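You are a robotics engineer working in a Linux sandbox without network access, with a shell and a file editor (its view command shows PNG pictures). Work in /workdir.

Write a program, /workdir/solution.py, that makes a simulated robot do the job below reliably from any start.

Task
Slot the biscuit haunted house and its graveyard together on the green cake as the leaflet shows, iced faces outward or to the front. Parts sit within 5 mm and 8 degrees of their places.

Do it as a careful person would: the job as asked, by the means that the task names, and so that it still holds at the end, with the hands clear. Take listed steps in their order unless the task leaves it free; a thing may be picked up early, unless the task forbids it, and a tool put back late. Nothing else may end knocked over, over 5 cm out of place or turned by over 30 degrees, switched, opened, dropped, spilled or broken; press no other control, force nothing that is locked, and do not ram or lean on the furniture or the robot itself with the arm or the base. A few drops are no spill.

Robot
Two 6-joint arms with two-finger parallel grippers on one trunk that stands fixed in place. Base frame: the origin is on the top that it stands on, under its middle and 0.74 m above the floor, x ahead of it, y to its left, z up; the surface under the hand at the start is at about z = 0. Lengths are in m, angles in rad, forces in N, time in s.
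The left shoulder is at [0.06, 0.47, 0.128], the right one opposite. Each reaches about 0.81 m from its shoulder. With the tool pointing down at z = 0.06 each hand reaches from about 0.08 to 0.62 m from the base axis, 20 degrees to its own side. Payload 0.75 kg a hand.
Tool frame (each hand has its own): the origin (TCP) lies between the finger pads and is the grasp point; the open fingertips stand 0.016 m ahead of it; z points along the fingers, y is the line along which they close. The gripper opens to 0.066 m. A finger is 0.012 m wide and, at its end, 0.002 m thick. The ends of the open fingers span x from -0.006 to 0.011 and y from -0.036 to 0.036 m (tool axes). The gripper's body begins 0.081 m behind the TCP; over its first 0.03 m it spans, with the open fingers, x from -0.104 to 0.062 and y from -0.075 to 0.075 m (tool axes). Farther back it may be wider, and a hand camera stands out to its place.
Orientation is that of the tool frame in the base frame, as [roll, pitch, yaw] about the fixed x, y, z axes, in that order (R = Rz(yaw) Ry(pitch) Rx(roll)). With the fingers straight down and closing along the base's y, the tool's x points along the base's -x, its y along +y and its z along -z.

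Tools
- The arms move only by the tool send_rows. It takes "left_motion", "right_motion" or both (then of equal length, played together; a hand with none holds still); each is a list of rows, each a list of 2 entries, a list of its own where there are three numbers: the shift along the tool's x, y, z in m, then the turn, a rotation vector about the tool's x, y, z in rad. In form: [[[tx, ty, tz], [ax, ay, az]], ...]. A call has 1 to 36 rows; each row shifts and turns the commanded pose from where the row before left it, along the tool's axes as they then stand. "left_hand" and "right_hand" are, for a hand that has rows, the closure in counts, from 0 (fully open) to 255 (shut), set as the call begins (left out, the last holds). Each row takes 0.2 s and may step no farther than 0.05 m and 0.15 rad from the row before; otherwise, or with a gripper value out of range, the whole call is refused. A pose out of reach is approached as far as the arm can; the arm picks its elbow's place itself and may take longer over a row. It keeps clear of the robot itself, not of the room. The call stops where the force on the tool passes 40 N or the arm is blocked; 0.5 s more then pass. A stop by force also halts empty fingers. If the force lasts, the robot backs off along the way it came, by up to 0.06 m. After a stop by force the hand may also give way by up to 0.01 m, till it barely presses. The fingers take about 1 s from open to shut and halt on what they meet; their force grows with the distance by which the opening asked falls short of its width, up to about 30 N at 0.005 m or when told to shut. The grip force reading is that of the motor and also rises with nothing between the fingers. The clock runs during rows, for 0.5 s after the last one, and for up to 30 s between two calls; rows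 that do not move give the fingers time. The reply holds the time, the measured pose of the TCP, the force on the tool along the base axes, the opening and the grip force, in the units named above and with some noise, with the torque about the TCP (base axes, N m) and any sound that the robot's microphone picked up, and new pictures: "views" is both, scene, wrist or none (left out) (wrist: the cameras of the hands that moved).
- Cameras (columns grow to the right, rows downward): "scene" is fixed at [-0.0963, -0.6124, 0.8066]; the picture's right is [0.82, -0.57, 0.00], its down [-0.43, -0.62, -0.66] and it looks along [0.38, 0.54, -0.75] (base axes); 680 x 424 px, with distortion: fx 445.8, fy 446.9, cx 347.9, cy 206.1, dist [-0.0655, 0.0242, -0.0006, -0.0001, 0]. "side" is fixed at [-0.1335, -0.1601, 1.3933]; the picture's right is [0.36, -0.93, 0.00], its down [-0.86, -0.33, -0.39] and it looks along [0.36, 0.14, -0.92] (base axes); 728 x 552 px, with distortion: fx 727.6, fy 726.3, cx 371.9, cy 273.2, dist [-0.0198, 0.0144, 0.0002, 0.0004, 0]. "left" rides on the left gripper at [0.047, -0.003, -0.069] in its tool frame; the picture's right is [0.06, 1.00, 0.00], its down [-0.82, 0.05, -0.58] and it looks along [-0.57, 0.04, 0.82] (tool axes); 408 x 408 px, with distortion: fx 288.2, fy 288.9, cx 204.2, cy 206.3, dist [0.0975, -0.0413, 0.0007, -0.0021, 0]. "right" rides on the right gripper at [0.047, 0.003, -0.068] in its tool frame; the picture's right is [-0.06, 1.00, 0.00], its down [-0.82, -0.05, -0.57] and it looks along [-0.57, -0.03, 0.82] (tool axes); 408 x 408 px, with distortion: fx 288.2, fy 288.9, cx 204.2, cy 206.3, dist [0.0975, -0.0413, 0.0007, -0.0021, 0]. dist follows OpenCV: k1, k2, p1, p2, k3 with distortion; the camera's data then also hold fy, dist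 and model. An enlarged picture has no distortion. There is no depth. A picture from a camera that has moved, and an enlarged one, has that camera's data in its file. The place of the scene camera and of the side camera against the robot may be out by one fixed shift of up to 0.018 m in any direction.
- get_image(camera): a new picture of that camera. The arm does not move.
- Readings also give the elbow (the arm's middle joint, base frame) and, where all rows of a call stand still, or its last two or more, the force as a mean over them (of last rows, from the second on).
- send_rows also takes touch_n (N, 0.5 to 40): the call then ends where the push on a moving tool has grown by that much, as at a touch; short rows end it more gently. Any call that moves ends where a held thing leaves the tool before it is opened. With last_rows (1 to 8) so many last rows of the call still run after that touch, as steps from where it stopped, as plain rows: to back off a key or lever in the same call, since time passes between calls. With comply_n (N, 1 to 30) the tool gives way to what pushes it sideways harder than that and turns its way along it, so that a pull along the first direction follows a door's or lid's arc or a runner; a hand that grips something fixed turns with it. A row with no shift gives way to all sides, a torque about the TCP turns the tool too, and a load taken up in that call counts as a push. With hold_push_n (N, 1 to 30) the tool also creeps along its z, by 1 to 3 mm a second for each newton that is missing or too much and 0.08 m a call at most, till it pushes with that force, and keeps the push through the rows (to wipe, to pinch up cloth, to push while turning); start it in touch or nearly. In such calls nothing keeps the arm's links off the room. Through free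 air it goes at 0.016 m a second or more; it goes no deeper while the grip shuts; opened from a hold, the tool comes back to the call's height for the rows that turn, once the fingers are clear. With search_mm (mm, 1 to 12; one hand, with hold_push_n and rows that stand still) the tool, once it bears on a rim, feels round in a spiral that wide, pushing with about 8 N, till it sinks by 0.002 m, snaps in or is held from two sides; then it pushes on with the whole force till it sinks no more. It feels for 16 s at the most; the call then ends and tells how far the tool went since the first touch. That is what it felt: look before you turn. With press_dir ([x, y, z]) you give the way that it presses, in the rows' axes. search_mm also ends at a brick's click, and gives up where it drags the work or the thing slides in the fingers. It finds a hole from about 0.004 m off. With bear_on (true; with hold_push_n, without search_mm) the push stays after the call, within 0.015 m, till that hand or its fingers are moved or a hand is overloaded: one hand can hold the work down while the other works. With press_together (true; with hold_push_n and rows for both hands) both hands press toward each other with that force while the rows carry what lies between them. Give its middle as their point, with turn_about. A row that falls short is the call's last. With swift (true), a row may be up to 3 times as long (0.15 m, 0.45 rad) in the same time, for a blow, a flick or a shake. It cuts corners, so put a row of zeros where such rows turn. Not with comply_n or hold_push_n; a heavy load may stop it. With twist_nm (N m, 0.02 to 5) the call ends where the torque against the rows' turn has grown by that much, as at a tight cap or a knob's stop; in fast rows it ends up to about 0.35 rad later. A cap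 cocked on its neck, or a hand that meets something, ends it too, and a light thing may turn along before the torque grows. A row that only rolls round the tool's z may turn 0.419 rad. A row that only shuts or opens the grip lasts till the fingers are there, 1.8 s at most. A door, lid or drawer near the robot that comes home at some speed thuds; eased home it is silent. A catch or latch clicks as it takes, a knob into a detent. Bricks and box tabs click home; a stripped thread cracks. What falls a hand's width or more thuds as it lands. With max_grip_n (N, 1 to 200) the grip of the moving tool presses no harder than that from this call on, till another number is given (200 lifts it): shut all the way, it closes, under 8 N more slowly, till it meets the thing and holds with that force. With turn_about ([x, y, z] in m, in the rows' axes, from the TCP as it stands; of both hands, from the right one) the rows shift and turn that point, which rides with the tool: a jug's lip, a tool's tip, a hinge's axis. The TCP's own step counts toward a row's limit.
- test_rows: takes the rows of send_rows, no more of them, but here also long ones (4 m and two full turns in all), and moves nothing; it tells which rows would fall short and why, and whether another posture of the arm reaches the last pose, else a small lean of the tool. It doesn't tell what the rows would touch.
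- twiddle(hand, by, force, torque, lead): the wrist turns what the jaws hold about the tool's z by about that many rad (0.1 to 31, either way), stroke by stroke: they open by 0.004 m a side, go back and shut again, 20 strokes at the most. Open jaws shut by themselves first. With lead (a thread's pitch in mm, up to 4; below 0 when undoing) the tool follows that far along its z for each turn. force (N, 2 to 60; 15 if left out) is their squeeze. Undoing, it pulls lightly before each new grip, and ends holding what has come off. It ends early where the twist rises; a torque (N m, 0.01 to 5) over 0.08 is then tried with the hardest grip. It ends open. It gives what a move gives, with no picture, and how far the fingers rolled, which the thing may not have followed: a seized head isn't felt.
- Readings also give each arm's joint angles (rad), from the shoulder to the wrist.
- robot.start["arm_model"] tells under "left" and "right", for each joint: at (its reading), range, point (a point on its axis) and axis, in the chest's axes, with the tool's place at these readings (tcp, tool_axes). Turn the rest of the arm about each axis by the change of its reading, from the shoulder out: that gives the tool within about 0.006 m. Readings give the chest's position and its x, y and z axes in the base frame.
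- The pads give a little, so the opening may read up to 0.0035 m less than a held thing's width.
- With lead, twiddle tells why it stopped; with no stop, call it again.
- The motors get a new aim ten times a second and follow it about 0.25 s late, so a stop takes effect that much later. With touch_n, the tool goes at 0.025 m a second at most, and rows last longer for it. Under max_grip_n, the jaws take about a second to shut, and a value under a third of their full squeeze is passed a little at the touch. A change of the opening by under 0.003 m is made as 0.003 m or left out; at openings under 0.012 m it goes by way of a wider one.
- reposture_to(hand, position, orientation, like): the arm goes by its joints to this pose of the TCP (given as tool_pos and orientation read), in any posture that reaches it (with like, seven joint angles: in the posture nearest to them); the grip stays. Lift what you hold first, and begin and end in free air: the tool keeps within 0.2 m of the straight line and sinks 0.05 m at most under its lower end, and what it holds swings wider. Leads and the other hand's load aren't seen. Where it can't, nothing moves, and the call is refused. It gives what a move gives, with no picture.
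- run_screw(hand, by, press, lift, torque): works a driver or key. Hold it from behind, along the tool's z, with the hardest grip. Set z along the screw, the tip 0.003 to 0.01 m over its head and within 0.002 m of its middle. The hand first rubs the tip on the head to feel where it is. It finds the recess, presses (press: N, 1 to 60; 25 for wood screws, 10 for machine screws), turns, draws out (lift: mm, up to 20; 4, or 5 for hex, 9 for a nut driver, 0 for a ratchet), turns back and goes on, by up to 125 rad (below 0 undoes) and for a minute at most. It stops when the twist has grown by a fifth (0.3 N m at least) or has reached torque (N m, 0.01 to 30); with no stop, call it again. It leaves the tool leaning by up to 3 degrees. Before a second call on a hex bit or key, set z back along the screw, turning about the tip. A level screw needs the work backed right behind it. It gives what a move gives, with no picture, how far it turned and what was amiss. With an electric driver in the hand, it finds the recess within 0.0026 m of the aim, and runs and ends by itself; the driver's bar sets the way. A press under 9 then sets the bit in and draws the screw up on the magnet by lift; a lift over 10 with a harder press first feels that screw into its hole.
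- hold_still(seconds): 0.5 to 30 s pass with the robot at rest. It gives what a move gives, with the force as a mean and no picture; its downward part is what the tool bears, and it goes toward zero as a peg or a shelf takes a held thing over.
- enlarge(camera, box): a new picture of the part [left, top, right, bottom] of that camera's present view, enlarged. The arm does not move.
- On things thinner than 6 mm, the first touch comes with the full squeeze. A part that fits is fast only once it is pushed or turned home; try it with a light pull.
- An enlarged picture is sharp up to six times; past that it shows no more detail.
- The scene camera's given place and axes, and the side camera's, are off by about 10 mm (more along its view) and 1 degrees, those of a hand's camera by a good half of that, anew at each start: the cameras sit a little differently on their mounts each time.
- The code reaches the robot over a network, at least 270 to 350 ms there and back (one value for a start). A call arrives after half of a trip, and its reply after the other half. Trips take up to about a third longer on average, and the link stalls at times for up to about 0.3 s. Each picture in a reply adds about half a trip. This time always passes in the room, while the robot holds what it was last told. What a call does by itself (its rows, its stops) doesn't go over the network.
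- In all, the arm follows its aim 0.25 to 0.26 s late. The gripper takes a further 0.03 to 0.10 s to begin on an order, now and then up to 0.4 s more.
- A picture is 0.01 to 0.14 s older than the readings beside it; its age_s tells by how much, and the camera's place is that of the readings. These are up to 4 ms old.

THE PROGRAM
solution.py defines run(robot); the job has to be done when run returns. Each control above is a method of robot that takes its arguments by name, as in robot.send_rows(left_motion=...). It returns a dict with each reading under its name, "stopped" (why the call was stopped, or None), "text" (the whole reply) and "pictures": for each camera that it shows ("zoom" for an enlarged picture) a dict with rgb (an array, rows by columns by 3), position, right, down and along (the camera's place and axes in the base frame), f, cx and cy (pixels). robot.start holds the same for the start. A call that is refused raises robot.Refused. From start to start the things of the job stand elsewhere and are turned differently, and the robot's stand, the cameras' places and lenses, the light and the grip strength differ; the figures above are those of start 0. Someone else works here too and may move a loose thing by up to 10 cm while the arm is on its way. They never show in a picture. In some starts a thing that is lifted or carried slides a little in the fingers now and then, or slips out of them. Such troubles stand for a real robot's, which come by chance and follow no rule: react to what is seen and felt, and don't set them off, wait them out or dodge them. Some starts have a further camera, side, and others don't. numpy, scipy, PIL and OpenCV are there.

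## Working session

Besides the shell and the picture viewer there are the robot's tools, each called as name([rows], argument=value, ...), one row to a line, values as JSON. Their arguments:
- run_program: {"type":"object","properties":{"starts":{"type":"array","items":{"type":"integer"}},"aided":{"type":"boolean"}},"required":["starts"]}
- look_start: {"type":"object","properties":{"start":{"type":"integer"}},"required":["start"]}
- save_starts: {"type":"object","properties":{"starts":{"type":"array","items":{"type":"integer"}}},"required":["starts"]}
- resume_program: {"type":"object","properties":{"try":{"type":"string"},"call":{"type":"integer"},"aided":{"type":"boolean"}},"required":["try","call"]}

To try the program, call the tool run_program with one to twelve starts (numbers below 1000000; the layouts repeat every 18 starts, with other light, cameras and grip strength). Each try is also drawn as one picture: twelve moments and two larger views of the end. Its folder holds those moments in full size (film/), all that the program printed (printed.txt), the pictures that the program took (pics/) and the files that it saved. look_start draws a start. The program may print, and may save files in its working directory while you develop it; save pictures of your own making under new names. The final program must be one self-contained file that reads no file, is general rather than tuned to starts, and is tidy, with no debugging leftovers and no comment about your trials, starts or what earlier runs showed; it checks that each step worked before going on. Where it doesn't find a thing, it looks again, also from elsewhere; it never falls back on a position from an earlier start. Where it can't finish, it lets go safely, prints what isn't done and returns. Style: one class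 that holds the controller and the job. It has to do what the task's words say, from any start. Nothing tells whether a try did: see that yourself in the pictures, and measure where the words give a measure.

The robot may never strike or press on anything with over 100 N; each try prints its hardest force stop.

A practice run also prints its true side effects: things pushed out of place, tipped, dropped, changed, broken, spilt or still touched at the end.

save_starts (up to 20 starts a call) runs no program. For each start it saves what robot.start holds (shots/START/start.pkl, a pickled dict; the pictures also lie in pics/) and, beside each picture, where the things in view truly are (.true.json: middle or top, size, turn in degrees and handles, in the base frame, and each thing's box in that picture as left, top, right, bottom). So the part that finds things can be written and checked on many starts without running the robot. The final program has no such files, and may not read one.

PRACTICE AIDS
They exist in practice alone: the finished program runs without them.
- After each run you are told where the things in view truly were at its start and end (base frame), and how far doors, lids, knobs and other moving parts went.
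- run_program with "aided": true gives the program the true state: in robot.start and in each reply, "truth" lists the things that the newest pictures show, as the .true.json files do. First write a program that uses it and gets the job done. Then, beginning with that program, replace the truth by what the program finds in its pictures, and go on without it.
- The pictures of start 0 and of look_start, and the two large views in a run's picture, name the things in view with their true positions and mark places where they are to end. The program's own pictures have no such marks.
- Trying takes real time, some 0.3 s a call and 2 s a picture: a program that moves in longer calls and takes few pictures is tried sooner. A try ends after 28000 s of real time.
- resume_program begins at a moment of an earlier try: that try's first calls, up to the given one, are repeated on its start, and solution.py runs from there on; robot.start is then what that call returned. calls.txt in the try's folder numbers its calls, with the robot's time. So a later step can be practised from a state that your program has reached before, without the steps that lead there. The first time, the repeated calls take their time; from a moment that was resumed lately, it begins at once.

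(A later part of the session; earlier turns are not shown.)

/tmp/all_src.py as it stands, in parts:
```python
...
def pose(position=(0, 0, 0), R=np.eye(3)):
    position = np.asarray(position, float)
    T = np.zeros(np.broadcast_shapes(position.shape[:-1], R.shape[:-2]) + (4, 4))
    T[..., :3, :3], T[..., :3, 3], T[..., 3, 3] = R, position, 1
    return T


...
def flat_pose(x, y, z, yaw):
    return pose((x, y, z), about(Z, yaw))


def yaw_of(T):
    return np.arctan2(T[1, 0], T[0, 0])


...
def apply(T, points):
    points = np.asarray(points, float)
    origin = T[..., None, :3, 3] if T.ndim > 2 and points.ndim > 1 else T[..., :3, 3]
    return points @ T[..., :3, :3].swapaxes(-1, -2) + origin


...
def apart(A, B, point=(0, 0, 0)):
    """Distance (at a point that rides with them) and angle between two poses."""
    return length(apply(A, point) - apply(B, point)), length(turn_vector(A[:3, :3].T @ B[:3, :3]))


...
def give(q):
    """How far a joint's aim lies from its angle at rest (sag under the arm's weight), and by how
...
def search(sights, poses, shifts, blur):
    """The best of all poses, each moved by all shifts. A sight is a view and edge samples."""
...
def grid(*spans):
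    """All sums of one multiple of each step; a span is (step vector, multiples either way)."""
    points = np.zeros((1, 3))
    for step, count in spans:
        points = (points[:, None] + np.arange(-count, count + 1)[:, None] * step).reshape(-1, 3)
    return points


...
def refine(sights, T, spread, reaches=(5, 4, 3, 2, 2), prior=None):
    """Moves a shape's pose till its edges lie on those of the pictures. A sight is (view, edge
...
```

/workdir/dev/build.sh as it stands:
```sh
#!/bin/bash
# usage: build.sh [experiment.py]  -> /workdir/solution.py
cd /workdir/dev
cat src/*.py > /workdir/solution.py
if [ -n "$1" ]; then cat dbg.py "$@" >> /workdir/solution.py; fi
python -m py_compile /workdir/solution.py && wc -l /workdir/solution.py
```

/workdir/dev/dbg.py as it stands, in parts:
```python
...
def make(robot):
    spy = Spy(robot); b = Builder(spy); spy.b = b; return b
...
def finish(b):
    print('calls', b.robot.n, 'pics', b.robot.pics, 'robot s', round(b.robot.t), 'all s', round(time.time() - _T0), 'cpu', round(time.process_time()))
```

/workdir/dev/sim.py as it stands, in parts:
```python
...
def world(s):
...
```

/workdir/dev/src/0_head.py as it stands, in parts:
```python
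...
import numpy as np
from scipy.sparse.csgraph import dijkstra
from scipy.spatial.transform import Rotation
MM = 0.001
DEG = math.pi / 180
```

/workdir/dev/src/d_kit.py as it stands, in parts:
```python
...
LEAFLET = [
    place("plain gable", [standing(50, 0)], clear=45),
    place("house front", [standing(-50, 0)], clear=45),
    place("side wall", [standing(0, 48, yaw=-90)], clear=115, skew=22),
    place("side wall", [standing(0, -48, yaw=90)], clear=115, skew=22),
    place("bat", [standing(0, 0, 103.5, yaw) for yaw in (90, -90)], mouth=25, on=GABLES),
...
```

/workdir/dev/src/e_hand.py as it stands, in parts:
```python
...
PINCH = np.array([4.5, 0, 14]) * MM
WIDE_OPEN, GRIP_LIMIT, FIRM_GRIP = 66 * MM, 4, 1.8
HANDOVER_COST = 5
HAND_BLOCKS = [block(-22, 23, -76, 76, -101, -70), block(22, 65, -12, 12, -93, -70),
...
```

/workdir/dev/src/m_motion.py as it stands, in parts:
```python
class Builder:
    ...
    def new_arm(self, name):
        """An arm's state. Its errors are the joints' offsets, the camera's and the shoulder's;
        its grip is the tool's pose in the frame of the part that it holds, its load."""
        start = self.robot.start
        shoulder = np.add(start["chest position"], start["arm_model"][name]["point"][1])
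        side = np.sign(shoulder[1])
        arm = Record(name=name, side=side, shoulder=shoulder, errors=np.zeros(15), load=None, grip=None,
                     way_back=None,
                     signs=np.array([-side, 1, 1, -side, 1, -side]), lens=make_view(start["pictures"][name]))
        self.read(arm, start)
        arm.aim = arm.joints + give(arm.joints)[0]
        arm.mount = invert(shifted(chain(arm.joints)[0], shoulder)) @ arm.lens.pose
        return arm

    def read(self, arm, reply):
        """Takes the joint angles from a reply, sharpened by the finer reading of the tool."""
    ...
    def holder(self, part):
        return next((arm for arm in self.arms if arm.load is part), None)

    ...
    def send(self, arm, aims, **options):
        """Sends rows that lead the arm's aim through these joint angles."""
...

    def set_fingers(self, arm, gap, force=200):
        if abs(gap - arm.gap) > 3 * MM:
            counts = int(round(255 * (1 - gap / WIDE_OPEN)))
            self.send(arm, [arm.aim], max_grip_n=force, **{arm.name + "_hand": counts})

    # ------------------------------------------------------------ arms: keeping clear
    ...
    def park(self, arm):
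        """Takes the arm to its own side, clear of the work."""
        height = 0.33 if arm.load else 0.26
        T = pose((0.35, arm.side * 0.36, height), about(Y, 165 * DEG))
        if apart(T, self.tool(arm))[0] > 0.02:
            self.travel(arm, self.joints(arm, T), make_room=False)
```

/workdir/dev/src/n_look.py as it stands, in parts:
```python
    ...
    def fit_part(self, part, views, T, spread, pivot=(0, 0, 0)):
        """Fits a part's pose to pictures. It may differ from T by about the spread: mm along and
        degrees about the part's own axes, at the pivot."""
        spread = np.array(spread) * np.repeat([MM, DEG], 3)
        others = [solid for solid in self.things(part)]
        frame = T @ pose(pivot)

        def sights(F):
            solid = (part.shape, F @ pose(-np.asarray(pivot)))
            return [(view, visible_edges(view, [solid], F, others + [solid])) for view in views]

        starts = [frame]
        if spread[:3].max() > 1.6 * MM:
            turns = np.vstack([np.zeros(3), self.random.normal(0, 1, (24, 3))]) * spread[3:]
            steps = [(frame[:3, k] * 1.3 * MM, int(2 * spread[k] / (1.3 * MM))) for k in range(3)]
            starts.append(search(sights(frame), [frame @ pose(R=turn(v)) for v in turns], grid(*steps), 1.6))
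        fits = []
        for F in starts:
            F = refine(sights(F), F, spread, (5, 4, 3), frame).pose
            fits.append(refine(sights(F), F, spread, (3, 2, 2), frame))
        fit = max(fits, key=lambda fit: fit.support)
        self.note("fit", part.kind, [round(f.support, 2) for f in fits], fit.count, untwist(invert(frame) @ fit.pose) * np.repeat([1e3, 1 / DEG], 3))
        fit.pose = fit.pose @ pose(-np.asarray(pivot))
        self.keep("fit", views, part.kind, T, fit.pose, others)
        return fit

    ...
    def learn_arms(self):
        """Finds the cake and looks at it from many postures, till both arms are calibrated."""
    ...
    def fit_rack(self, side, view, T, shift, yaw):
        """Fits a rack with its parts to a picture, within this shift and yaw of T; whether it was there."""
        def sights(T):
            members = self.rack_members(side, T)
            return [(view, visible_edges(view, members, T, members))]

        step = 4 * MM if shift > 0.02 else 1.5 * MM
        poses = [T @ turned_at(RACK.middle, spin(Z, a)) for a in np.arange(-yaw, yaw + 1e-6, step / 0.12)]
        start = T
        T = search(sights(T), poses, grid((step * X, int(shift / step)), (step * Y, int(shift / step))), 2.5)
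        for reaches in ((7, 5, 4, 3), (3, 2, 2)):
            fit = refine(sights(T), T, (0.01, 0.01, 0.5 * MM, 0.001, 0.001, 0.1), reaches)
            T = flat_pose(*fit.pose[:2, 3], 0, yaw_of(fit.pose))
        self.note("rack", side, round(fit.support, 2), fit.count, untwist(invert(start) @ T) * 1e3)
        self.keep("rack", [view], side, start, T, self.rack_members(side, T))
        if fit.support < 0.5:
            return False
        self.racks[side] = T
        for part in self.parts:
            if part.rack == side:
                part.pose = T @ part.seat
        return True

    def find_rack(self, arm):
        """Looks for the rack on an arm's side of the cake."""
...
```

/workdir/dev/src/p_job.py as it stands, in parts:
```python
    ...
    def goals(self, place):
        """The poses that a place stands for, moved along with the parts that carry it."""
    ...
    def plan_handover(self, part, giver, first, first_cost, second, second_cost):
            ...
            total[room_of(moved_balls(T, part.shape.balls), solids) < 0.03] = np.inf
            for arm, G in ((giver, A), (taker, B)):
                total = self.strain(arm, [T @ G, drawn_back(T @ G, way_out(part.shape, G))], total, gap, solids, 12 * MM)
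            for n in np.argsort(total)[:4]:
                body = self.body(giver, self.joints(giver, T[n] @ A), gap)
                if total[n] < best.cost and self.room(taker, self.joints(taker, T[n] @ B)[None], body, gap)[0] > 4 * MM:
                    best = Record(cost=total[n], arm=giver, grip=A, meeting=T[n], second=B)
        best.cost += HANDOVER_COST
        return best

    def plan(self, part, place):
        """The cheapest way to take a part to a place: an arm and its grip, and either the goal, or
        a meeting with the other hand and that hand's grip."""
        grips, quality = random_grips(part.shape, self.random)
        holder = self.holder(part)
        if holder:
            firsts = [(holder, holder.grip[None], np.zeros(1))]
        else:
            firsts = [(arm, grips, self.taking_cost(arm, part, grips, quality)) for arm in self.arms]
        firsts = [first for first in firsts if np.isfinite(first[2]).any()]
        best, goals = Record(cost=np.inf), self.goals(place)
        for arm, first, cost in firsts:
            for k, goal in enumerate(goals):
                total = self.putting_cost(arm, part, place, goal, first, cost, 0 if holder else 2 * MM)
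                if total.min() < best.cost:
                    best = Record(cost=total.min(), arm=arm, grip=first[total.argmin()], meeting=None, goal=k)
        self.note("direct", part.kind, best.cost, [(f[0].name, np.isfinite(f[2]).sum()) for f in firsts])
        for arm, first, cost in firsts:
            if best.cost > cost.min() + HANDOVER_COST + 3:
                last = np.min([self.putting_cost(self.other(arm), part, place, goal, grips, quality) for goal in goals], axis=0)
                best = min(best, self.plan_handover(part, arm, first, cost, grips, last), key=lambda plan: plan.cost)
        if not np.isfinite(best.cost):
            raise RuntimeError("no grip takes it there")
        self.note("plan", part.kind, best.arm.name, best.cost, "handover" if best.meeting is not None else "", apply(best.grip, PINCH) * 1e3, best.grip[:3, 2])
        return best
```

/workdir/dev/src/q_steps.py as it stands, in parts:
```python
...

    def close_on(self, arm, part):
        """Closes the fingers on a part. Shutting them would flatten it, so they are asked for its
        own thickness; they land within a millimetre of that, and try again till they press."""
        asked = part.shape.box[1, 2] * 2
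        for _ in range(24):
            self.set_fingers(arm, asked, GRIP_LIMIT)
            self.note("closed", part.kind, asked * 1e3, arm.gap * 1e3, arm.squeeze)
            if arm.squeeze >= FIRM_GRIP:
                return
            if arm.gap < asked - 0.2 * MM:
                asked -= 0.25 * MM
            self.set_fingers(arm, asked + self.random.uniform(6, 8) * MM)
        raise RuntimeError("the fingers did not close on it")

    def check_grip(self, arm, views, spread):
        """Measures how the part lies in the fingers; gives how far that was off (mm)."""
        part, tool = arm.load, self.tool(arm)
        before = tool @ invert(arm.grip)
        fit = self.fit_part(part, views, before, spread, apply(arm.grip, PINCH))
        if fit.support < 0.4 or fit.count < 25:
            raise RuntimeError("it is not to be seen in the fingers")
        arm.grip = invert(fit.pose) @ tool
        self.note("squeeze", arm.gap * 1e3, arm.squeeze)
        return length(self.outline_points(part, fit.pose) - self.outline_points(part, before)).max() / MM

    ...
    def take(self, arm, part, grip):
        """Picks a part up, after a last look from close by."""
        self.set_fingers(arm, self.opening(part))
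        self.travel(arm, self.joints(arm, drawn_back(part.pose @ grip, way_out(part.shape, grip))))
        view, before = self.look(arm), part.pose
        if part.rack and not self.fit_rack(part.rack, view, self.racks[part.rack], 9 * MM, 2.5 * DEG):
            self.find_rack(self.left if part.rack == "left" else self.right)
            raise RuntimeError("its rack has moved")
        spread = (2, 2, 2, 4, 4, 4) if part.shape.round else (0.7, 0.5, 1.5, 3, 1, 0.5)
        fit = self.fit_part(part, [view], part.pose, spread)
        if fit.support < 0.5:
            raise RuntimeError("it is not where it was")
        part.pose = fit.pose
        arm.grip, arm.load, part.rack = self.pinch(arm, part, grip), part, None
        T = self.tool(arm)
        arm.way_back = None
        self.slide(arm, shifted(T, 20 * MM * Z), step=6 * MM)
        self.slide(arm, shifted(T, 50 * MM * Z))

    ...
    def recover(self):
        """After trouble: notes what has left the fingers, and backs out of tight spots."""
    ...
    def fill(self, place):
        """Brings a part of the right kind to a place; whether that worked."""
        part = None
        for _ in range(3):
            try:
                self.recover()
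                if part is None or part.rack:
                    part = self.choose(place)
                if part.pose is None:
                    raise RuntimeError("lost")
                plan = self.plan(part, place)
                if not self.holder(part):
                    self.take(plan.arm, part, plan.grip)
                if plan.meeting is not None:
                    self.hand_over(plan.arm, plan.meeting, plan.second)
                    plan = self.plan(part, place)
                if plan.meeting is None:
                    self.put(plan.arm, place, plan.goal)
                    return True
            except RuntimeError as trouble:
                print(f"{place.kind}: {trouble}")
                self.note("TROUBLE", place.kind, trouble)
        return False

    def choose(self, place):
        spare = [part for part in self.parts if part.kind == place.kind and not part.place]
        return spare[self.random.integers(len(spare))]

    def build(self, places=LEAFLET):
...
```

```bash
cd /workdir/dev; cat x7.py; cat lib.py | head -120; cat t2.py; cat sim.py
```

```text
class Done(Exception): pass
def trials(self, arm, part):
    def g(mm,f=200,n=1):
        k={arm.name+'_hand':int(round(255*(1-mm/66)))} if mm else {}
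        self.send(arm,[arm.aim]*n,max_grip_n=f,**k); return round(arm.gap*1e3,1),arm.squeeze
    n=0; g(8.2)
    for i in range(24):
        top=11.0 if n<3 else 10.7 if n<7 else 10.4
        a=g(top-.3+self.random.uniform(-.2,.2))
        if top-.65<a[0]<=top:
            b=g(a[0]-4.2,4); d=g(0,200,2); n+=1
            self.note('T',part.kind.replace(' ','_'),i,a[0],n,b[0],b[1],d[0],d[1])
            if n==10 or (b[0]<6.1 and b[1]<.5): break
        else: g(7.8)
    raise Done
Builder.close_on=trials
def run(robot):
    b = make(robot)
    try:
        b.learn_arms()
        for arm in b.arms: b.find_rack(arm)
        for part in b.parts[:6]+b.parts[9:13]:
            grips, quality = random_grips(part.shape, b.random)
            arm=b.left if part.rack=='left' else b.right
            cost=b.taking_cost(arm, part, grips, quality)
            try: b.take(arm,part,grips[cost.argmin()])
            except Done: pass
            except RuntimeError as e: b.note('TROUBLE',part.kind,e)
            b.recover()
        for arm in b.arms: b.park(arm)
    except Exception: traceback.print_exc(file=_LOG); print(traceback.format_exc()[-600:])
    finish(b)
"""loads the program's sections for offline work"""
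import glob,os
_d=os.path.dirname(os.path.abspath(__file__))
open('/tmp/all_src.py','w').write(''.join(open(_f).read() for _f in sorted(glob.glob(_d+'/src/*.py'))))
exec(compile(open('/tmp/all_src.py').read(),'/tmp/all_src.py','exec'))
import pickle,json,sys,time
np.set_printoptions(precision=2,suppress=True,linewidth=170)
def save(n,im): cv2.imwrite(n,np.ascontiguousarray(np.clip(im,0,255).astype(np.uint8)[...,::-1] if im.ndim==3 else np.clip(im,0,255).astype(np.uint8)))
def tile(ims,cols):
    ims=[np.clip(i,0,255).astype(np.uint8) for i in ims];ims=[np.dstack([i]*3) if i.ndim==2 else i for i in ims]
    H=max(i.shape[0] for i in ims);W=max(i.shape[1] for i in ims)
    ims=[cv2.copyMakeBorder(np.ascontiguousarray(i),0,H-i.shape[0],0,W-i.shape[1],0) for i in ims]
    while len(ims)%cols: ims.append(np.zeros_like(ims[0]))
    return np.vstack([np.hstack(ims[i:i+cols]) for i in range(0,len(ims),cols)])
def draw(view,P,k=1,col=(255,0,255),im=None,r=10):
    if im is None: im=cv2.resize(np.clip(view.rgb,0,255).astype(np.uint8),None,fx=k,fy=k,interpolation=cv2.INTER_CUBIC)
    if len(P):
      for u in project(view,np.asarray(P)):
        if np.abs(u).max()<3000: cv2.circle(im,(int(((u[0]+.5)*k-.5)*16),int(((u[1]+.5)*k-.5)*16)),r,col,-1,cv2.LINE_AA,4)
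    return im
def label(im,t,y=12): cv2.putText(im,str(t),(3,y),0,.42,(0,0,0),3);cv2.putText(im,str(t),(3,y),0,.42,(255,255,0),1);return im
def rectify(view,T,ur,vr,res=.25,g=10,z=0):
    """picture on the plane z of the frame T (mm)"""
    u=np.arange(ur[0],ur[1],res);v=np.arange(vr[1],vr[0],-res)
    P=np.stack([*np.meshgrid(u,v),np.full((len(v),len(u)),float(z))],-1)*MM
    im=np.clip(cv2.remap(view.rgb,project(view,apply(T,P)).astype(np.float32),None,cv2.INTER_CUBIC),0,255).astype(np.uint8)
    if g:
        ov=im.copy()
        for k in np.arange(np.ceil(ur[0]/g),ur[1]/g):
            x=int(round((k*g-ur[0])/res));cv2.line(ov,(x,0),(x,len(v)),(0,255,255) if k%5 else (255,255,0),1)
        for k in np.arange(np.ceil(vr[0]/g),vr[1]/g):
            y=int(round((vr[1]-k*g)/res));cv2.line(ov,(0,y),(len(u),y),(0,255,255) if k%5 else (255,255,0),1)
        im=cv2.addWeighted(im,.75,ov,.25,0)
        for k in np.arange(np.ceil(ur[0]/g),ur[1]/g): cv2.putText(im,str(int(k*g)),(int((k*g-ur[0])/res)-8,10),0,.33,(255,255,255),1)
        for k in np.arange(np.ceil(vr[0]/g),vr[1]/g): cv2.putText(im,str(int(k*g)),(0,int((vr[1]-k*g)/res)+4),0,.33,(255,255,255),1)
    return im
_BY={**SHAPES,'cake':CAKE,'rack':RACK,**dict(enumerate(FINGER_BLOCKS+HAND_BLOCKS+UPPER_BLOCKS+FOREARM_BLOCKS))}
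def kept(run):
    out=[]
    with open(glob.glob(f'/workdir/runs/{run}*/keep.pkl')[0],'rb') as f:
        while True:
            try: d=pickle.load(f)
            except Exception: break
            if 'view' in d: d['view'].rgb=d['view'].rgb.astype(np.float32)
            out.append(d)
    return out
def opened(d):
    V=[]
    for v in d['views']:
        v=Record(**v);v.rgb=cv2.imdecode(v.jpg,1).astype(np.float32);v.vague=[(_BY[n],T) for n,T in v.vague];V.append(v)
    return V,[(_BY[n],T) for n,T in d['others']]
def shown(d,k=1,prior=False):
    V,others=opened(d);ims=[]
    for v in V:
        if d['tag']=='rack': e=visible_edges(v,others,HERE,others);im=draw(v,e[0],k,r=7)
        else:
            s=(SHAPES[d['name']],d['result']);im=None
            im=draw(v,visible_edges(v,[(CAKE,d['cake'])],HERE,others[1:]+[s])[0],k,(0,255,255),r=5*k)
            if prior: im=draw(v,visible_edges(v,[(s[0],d['prior'])],HERE,others)[0],k,(255,255,0),im,r=5*k)
            im=draw(v,visible_edges(v,[s],HERE,others+[s])[0],k,im=im,r=6*k)
        ims.append(label(im,f"{d['call']} {d['name']} {v.arm}"))
    return ims
from sim import *
for s in map(int,sys.argv[1:]):
    b=world(s);print('layout',s,b.cake[:2,3])
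    for place in LEAFLET:
        part=[p for p in b.parts if p.kind==place.kind and not p.place][0];t=time.time()
        try:
            pl=b.plan(part,place)
            ang=lambda G:round(math.degrees(math.atan2(G[0,2],-G[1,2])))
            print(f'  {part.kind:13s}{pl.arm.name:6s}{pl.cost:5.1f}',(apply(pl.grip,PINCH)[:2]*1e3).round(),ang(pl.grip),*(['HAND',(apply(pl.second,PINCH)[:2]*1e3).round(),ang(pl.second),pl.meeting[:3,3]] if pl.meeting is not None else []),f'{time.time()-t:.1f}s')
        except RuntimeError as e: print('  ',part.kind,'FAIL',e)
        part.pose=b.cake@place.poses[0];part.place=place;part.rack=None
"""offline planning harness: perfect arms, true poses"""
from lib import *
src=''.join(open(f).read() for f in sorted(glob.glob('/workdir/dev/src/[m-y]*.py')))
VERB=[0]
Builder.note=lambda self,*a: print('   ',*[round(float(x),3) if isinstance(x,(float,np.floating)) else x for x in a]) if VERB[0] else None
Builder.keep=lambda *a:None
F=pickle.load(open('/workdir/dev/fixed.pkl','rb'))
def world(s):
    st=pickle.load(open(f'/workdir/shots/{s}/start.pkl','rb'))
    b=Builder(Record(start=st))
    th={(t['name'],tuple(t['centre'])):t for c in('side','scene') for t in json.load(open(f'/workdir/shots/{s}/pics/000_{c}.true.json'))['things']}.values()
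    T=F[s,'side'][1]; b.cake=flat_pose(T[0,3],T[1,3],CAKE_TOP,0)
    for side,ref in (('left','gingerbread house front'),('right','plain gingerbread gable')):
        r=[t for t in th if t['name']==ref][0]; b.racks[side]=flat_pose(*r['centre'][:2],0,(r['yaw']+90)*DEG)
    for p in b.parts:
        if p.rack: p.pose=b.racks[p.rack]@p.seat
        else:
            t=[t for t in th if 'pump' in t['name']][0]; p.pose=flat_pose(*t['centre'][:2],0,0)@UPRIGHT
            if t['tilt']: p.pose=pose((*t['centre'][:2],.0125))@spin(Z,t['yaw']*DEG)@UPRIGHT@spin(X,t['tilt']*DEG)@pose(-p.shape.centre)
    return b
```

View /workdir/start0/pics/000_scene.png

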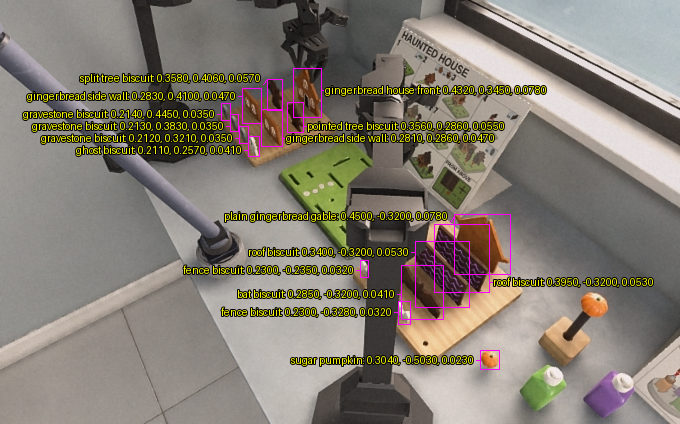

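```bash
cd /workdir/dev; grep -h " stop " ../runs/0[123]*/log.txt | cut -c1-260 | sed 's/[0-9.]\+/N/g' | sort | uniq -c | sort -rn | head -8; grep -h -A8 " stop " ../runs/036*/log.txt | head -30 | cut -c1-250; cat ../runs/036*/calls.txt | head -3 | cut -c1-200
```

```text
      2 N stop left stopped in row N (left hand): the arm was blocked (upper arm on something outside); the commanded pose is now the measured one est position: [-N, N, N]
      2 N stop left stopped in row N (left hand): the arm was blocked (upper arm on something outside); the commanded pose is now the measured one N
      1 N stop right stopped in row N (right hand): the held thing left the tool; the commanded pose is now the measured one ht_grasp_force: N
      1 N stop right stopped in row N (right hand): the held thing left the tool; the commanded pose is now the measured one ght_grasp_force: N
      1 N stop right stopped in row N (right hand): the held thing left the tool; the commanded pose is now the measured one N
      1 N stop right stopped in row N (right hand): the held thing left the tool; the commanded pose is now the measured one 
      1 N stop left stopped in row N (left hand): the held thing left the tool; the commanded pose is now the measured one ght_grasp_force: N
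      1 N stop left stopped in row N (left hand): the held thing left the tool; the commanded pose is now the measured one N
439 stop right stopped in row 1 (right hand): the held thing left the tool; the commanded pose is now the measured one ght_grasp_force: 3.4
right_joint angles: [-0.01, 0.387, 0.0, 1.546, 0.935, 1.286, -1.847]
right_elbow: [0.2289, -0.4718, 0.383]
right joints allow a turn about the tool's z of: [4.887, -1.222]
chest position: [-0.0001, -0.0, 0.1279]
chest axes: [[1.0, 0.0, 0.0], [0.0, 1.0, 0.0], [0.0, 0.0, 1.0]]
stopped in row 1 (right hand): the held thing left the tool; the commanded pose is now the measured one [-0.01  0.39  1.55  0.93  1.29 -1.85] [-0.01  0.37  1.55  0.94  1.29 -1.85]
439 TROUBLE plain gable the right arm stopped: stopped in row 1 (right hand): the held thing left the tool; the commanded pose is now the measured one
441 travel right 3 [ 0.39  0.27  1.52  0.05  1.34 -1.18] [ 454.57 -302.72  135.33]
--
99 stop left stopped in row 1 (left hand): the held thing left the tool; the commanded pose is now the measured one 59
right_grasp_force: 0.0
right_joint angles: [0.407, -0.25, 0.0, 1.682, 0.159, 1.737, 0.201]
right_elbow: [0.0449, -0.4768, 0.4331]
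left joints allow a turn about the tool's z of: [2.094, -3.84]
chest position: [0.0001, 0.0, 0.1281]
chest axes: [[1.0, 0.0, 0.0], [0.0, 1.0, 0.0], [0.0, 0.0, 1.0]]
stopped in row 1 (left hand): the held thing left the tool; the commanded pose is now the measured one [-0.65  0.32  1.69  0.74  1.64  0.84] [-0.65  0.32  1.69  0.74  1.65  0.84]
99 TROUBLE house front the left arm stopped: stopped in row 1 (left hand): the held thing left the tool; the commanded pose is now the measured one
--
465 stop right stopped in row 1 (right hand): the held thing left the tool; the commanded pose is now the measured one 7
right_grasp_force: 5.2
right_joint angles: [0.054, 0.194, 0.0, 1.805, 0.792, 1.297, -1.899]
right_elbow: [0.176, -0.464, 0.411]
right joints allow a turn about the tool's z of: [4.887, -1.047]
chest position: [0.0001, 0.0, 0.1281]
chest axes: [[1.0, 0.0, 0.0], [0.0, 1.0, 0.0], [0.0, 0.0, 1.0]]
stopped in row 1 (right hand): the held thing left the tool; the commanded pose is now the measured one [ 0.05  0.19  1.8   0.79  1.3  -1.9 ] [ 0.05  0.18  1.8   0.8   1.3  -1.9 ]
465 TROUBLE plain gable the right arm stopped: stopped in row 1 (right hand): the held thing left the tool; the commanded pose is now the measured one
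--
1 3.7 s send_rows
2 9.5 s send_rows
3 16.1 s send_rows
```

```bash
cd /workdir/dev; python - <<'E'
import re
def sub(f,a,b,n=1):
    s=open(f).read(); assert a in s,(f,a); open(f,'w').write(s.replace(a,b,n))
sub('src/e_hand.py','WIDE_OPEN, GRIP_LIMIT, FIRM_GRIP = 66 * MM, 4, 1.8\n',
'''WIDE_OPEN = 66 * MM
BESIDE_BISCUIT, RUN_UP, PINCH_STROKE = 8.0 * MM, 10.6 * MM, 4.2 * MM
GENTLE_GRIP, SURE_GRIP = 4, 1.6
''')
sub('src/m_motion.py','''                arm.aim = arm.joints + give(arm.joints)[0]
                raise''','''                arm.aim = arm.joints
                raise''')
sub('src/m_motion.py','''    def set_fingers(self, arm, gap, force=200):
        if abs(gap - arm.gap) > 3 * MM:
            counts = int(round(255 * (1 - gap / WIDE_OPEN)))
            self.send(arm, [arm.aim], max_grip_n=force, **{arm.name + "_hand": counts})
''','''    def stay(self, arm, rows=1, **options):
        """Rows that do not move. A flickering touch can stop them; the aim is then taken up again."""
        aim = arm.aim
        try:
            self.send(arm, [aim] * rows, **options)
        except RuntimeError:
            self.send(arm, [aim] * 3)

    def ask_fingers(self, arm, gap, force=200):
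        self.stay(arm, max_grip_n=force, **{arm.name + "_hand": int(round(255 * (1 - gap / WIDE_OPEN)))})

    def set_fingers(self, arm, gap):
        if abs(gap - arm.gap) > 3 * MM:
            self.ask_fingers(arm, gap)
''')
s=open('src/q_steps.py').read()
a=s.index('    def close_on');b=s.index('    def check_grip')
s=s[:a]+'''    def close_on(self, arm, part):
        """Pinches a part lightly. Fingers that meet a biscuit at speed dent it, so they are first
        set to a narrow range of openings, from which one short, slow stroke ends just on it."""
        for _ in range(25):
            if arm.squeeze < 0.8 or arm.gap > BESIDE_BISCUIT:
                self.ask_fingers(arm, BESIDE_BISCUIT)
            self.ask_fingers(arm, RUN_UP + self.random.uniform(-0.2, 0.2) * MM)
            start = arm.gap
            if abs(arm.gap - RUN_UP) < 0.22 * MM:
                self.ask_fingers(arm, arm.gap - PINCH_STROKE, GENTLE_GRIP)
                self.stay(arm, 2, max_grip_n=200)
                self.note("closed", part.kind, start * 1e3, arm.gap * 1e3, arm.squeeze)
                if arm.squeeze >= SURE_GRIP:
                    return
        raise RuntimeError("the fingers did not close on it")

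'''+s[b:]
s=s.replace('''        if part.rack and not self.fit_rack(part.rack, view, self.racks[part.rack], 9 * MM, 2.5 * DEG):
            self.find_rack(self.left if part.rack == "left" else self.right)
            raise RuntimeError("its rack has moved")
''','''        if part.rack:
            found = self.fit_rack(part.rack, view, self.racks[part.rack], 9 * MM, 2.5 * DEG)
            if not found or apart(before, part.pose)[0] > 5 * MM:
                self.find_rack(self.left if part.rack == "left" else self.right)
                raise RuntimeError("its rack has moved")
''')
s=s.replace('''        spare = [part for part in self.parts if part.kind == place.kind and not part.place]
        return spare[self.random.integers(len(spare))]
''','''        """The part for a place that leaves the easiest ways for the others of its kind."""
        spare = [part for part in self.parts if part.kind == place.kind and not part.place]
        if len(spare) == 1:
            return spare[0]
        places = [later for later in LEAFLET[LEAFLET.index(place):] if later.kind == place.kind]
        costs = np.array([[self.plan(part, later).cost for part in spare] for later in places])
        self.note("choose", costs.round(1).tolist())
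        return spare[linear_sum_assignment(np.minimum(costs, 1000) + self.random.uniform(0, 1, costs.shape))[1][0]]
''')
s=s.replace('''                plan = self.plan(part, place)
                if not self.holder(part):''','''                plan = self.plan(part, place)
                if not np.isfinite(plan.cost):
                    raise RuntimeError("no grip takes it there")
                self.note("plan", part.kind, plan.arm.name, plan.cost, "handover" if plan.meeting is not None else "", apply(plan.grip, PINCH) * 1e3, plan.grip[:3, 2])
                if not self.holder(part):''')
s=s.replace('''                    plan = self.plan(part, place)
                if plan.meeting is None:
                    self.put''','''                    plan = self.plan(part, place)
                    self.note("replan", plan.cost, "handover" if plan.meeting is not None else "")
                if np.isfinite(plan.cost) and plan.meeting is None:
                    self.put''')
open('src/q_steps.py','w').write(s)
s=open('src/p_job.py').read()
a=s.index('        if not np.isfinite(best.cost):');b=s.index('        return best',a)
s=s[:a]+s[b:]
s=s.replace('''        self.note("direct", part.kind, best.cost, [(f[0].name, np.isfinite(f[2]).sum()) for f in firsts])\n''','')
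s=s.replace('best, goals = Record(cost=np.inf), self.goals(place)','best, goals = Record(cost=np.inf, meeting=None), self.goals(place)')
open('src/p_job.py','w').write(s)
sub('src/0_head.py','from scipy.sparse','from scipy.optimize import linear_sum_assignment\nfrom scipy.sparse')
sub('src/n_look.py','''        T = search(sights(T), poses, grid((step * X, int(shift / step)), (step * Y, int(shift / step))), 2.5)
        for reaches in ((7, 5, 4, 3), (3, 2, 2)):
            fit = refine(sights(T), T, (0.01, 0.01, 0.5 * MM, 0.001, 0.001, 0.1), reaches)
            T = flat_pose(*fit.pose[:2, 3], 0, yaw_of(fit.pose))
''','''        fits = []
        for T in (T, search(sights(T), poses, grid((step * X, int(shift / step)), (step * Y, int(shift / step))), 2.5)):
            for reaches in ((7, 5, 4, 3), (3, 2, 2)):
                fit = refine(sights(T), T, (2 * step, 2 * step, 0.5 * MM, 0.001, 0.001, 10 * step), reaches)
                fit.pose = T = flat_pose(*fit.pose[:2, 3], 0, yaw_of(fit.pose))
            fits.append(fit)
        fit = fits[int(fits[1].support > fits[0].support + 0.05)]
        T = fit.pose
''')
E
cat > x5.py <<'E'
def run(robot):
    b = make(robot)
    try:
        b.learn_arms()
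        for arm in b.arms: b.find_rack(arm)
        for place in LEAFLET:
            if place.kind != 'pumpkin' and all(p.place for p in b.parts if p.kind in place.on):
                b.note('=====', place.kind)
                if not b.fill(place):
                    b.note('FAILED', place.kind); print('FAILED', place.kind)
                    if any(arm.load for arm in b.arms): break
        b.recover()
        for arm in b.arms: b.park(arm)
    except Exception: traceback.print_exc(file=_LOG); print(traceback.format_exc()[-600:])
    finish(b)
E
cat > t2.py <<'E'
from sim import *
for s in map(int,sys.argv[1:]):
    b=world(s);print('layout',s,b.cake[:2,3])
    for place in LEAFLET:
        t=time.time();part=b.choose(place)
        pl=b.plan(part,place)
        ang=lambda G:round(math.degrees(math.atan2(G[0,2],-G[1,2])))
        if np.isfinite(pl.cost): print(f'  {part.kind:13s}{pl.arm.name:6s}{pl.cost:5.1f}',(apply(pl.grip,PINCH)[:2]*1e3).round(),ang(pl.grip),*(['HAND',(apply(pl.second,PINCH)[:2]*1e3).round(),ang(pl.second),pl.meeting[:3,3]] if pl.meeting is not None else []),f'{time.time()-t:.1f}s')
        else: print('  ',part.kind,'FAIL')
        part.pose=b.cake@place.poses[0];part.place=place;part.rack=None
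E
grep -n "LEAFLET.index" src/*.py; (python t2.py 0 > /tmp/o0 2>&1 & python t2.py 16 > /tmp/o1 2>&1; wait); cat /tmp/o0 /tmp/o1
```

```text
src/q_steps.py:208:        places = [later for later in LEAFLET[LEAFLET.index(place):] if later.kind == place.kind]
layout 0 [0.38 0.04]
  plain gable  right   0.3 [  0. 119.] -44 0.4s
  house front  left    0.3 [ -1. 123.] 18 0.4s
  side wall    left    0.2 [ 1. 72.] 0 2.6s
  side wall    left    7.1 [19. 46.] -48 HAND [ 9. 77.] 20 [0.17 0.01 0.06] 0.6s
  bat          right   1.3 [16. 42.] -59 0.4s
  roof         right  13.1 [ 4. 72.] 4 HAND [63. 62.] -92 [0.19 0.03 0.12] 3.5s
  roof         right  14.0 [-5. 82.] 11 HAND [-64.  43.] 82 [0.18 0.07 0.11] 0.7s
  split tree   left    7.2 [-10.  71.] -2 HAND [23. 72.] -71 [ 0.17 -0.02  0.05] 0.5s
  pointed tree left    5.9 [-1. 84.] 35 HAND [20. 50.] -64 [0.25 0.11 0.07] 0.8s
  gravestone   left    7.5 [-11.  42.] 8 HAND [11. 46.] -62 [0.16 0.01 0.08] 7.4s
Traceback (most recent call last):
  File "/workdir/dev/t2.py", line 5, in <module>
    t=time.time();part=b.choose(place)
                       ~~~~~~~~^^^^^^^
  File "/tmp/all_src.py", line 1527, in choose
    places = [later for later in LEAFLET[LEAFLET.index(place):] if later.kind == place.kind]
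                                         ~~~~~~~~~~~~~^^^^^^^
ValueError: The truth value of an array with more than one element is ambiguous. Use a.any() or a.all()
layout 16 [0.38 0.21]
  plain gable  left    1.0 [ -5. 119.] 70 0.4s
  house front  left    0.3 [ -1. 123.] 18 0.4s
  side wall    left    0.2 [ 1. 74.] -3 2.3s
  side wall    left    0.2 [-1. 74.] 4 0.5s
  bat          left    0.5 [-1. 53.] 38 0.5s
  roof         right  13.3 [ 2. 74.] -7 HAND [64. 64.] -82 [ 0.16 -0.02  0.11] 3.6s
  roof         right  13.4 [-3. 71.] 7 HAND [-62.  52.] 88 [0.3  0.11 0.13] 0.7s
  split tree   left    0.6 [15. 67.] -1 0.2s
  pointed tree left    0.6 [-20.  52.] 36 0.3s
  gravestone   left    0.1 [ 0. 51.] -14 6.0s
Traceback (most recent call last):
  File "/workdir/dev/t2.py", line 5, in <module>
    t=time.time();part=b.choose(place)
                       ~~~~~~~~^^^^^^^
  File "/tmp/all_src.py", line 1527, in choose
    places = [later for later in LEAFLET[LEAFLET.index(place):] if later.kind == place.kind]
                                         ~~~~~~~~~~~~~^^^^^^^
ValueError: The truth value of an array with more than one element is ambiguous. Use a.any() or a.all()
```

```bash
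cd /workdir/dev; python - <<'E'
s=open('src/q_steps.py').read()
s=s.replace('''        places = [later for later in LEAFLET[LEAFLET.index(place):] if later.kind == place.kind]
''','''        places = [place] + [later for later in LEAFLET if later.kind == place.kind and later is not place][1 - len(spare):]
''')
open('src/q_steps.py','w').write(s)
E
(python t2.py 0 > /tmp/o0 2>&1 & python t2.py 16 > /tmp/o1 2>&1; wait); tail -n 7 /tmp/o0 /tmp/o1; ./build.sh x5.py
```

```text
==> /tmp/o0 <==
  gravestone   left    7.5 [-11.  42.] 8 HAND [11. 46.] -62 [0.16 0.01 0.08] 8.8s
  gravestone   left    1.2 [ 4. 50.] 31 3.5s
  gravestone   left    6.8 [11. 37.] -50 HAND [-7. 52.] 21 [ 0.19 -0.06  0.08] 0.9s
  pumpkin      right   1.3 [ 1. 26.] 20 0.2s
  ghost        left    2.5 [-11.  48.] 64 0.6s
  fence        left    1.1 [-25.  39.] 45 2.4s
  fence        right   0.6 [21. 29.] 0 0.4s

==> /tmp/o1 <==
  gravestone   left    0.1 [ 0. 51.] -14 6.8s
  gravestone   left    0.1 [-1. 51.] -6 3.5s
  gravestone   left    0.1 [-2. 51.] 20 0.6s
   pumpkin FAIL
  ghost        left    2.9 [-12.  45.] 57 0.5s
  fence        left    0.8 [-18.  29.] 16 2.3s
  fence        right   1.1 [ 1. 31.] -29 0.4s
1595 /workdir/solution.py
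```

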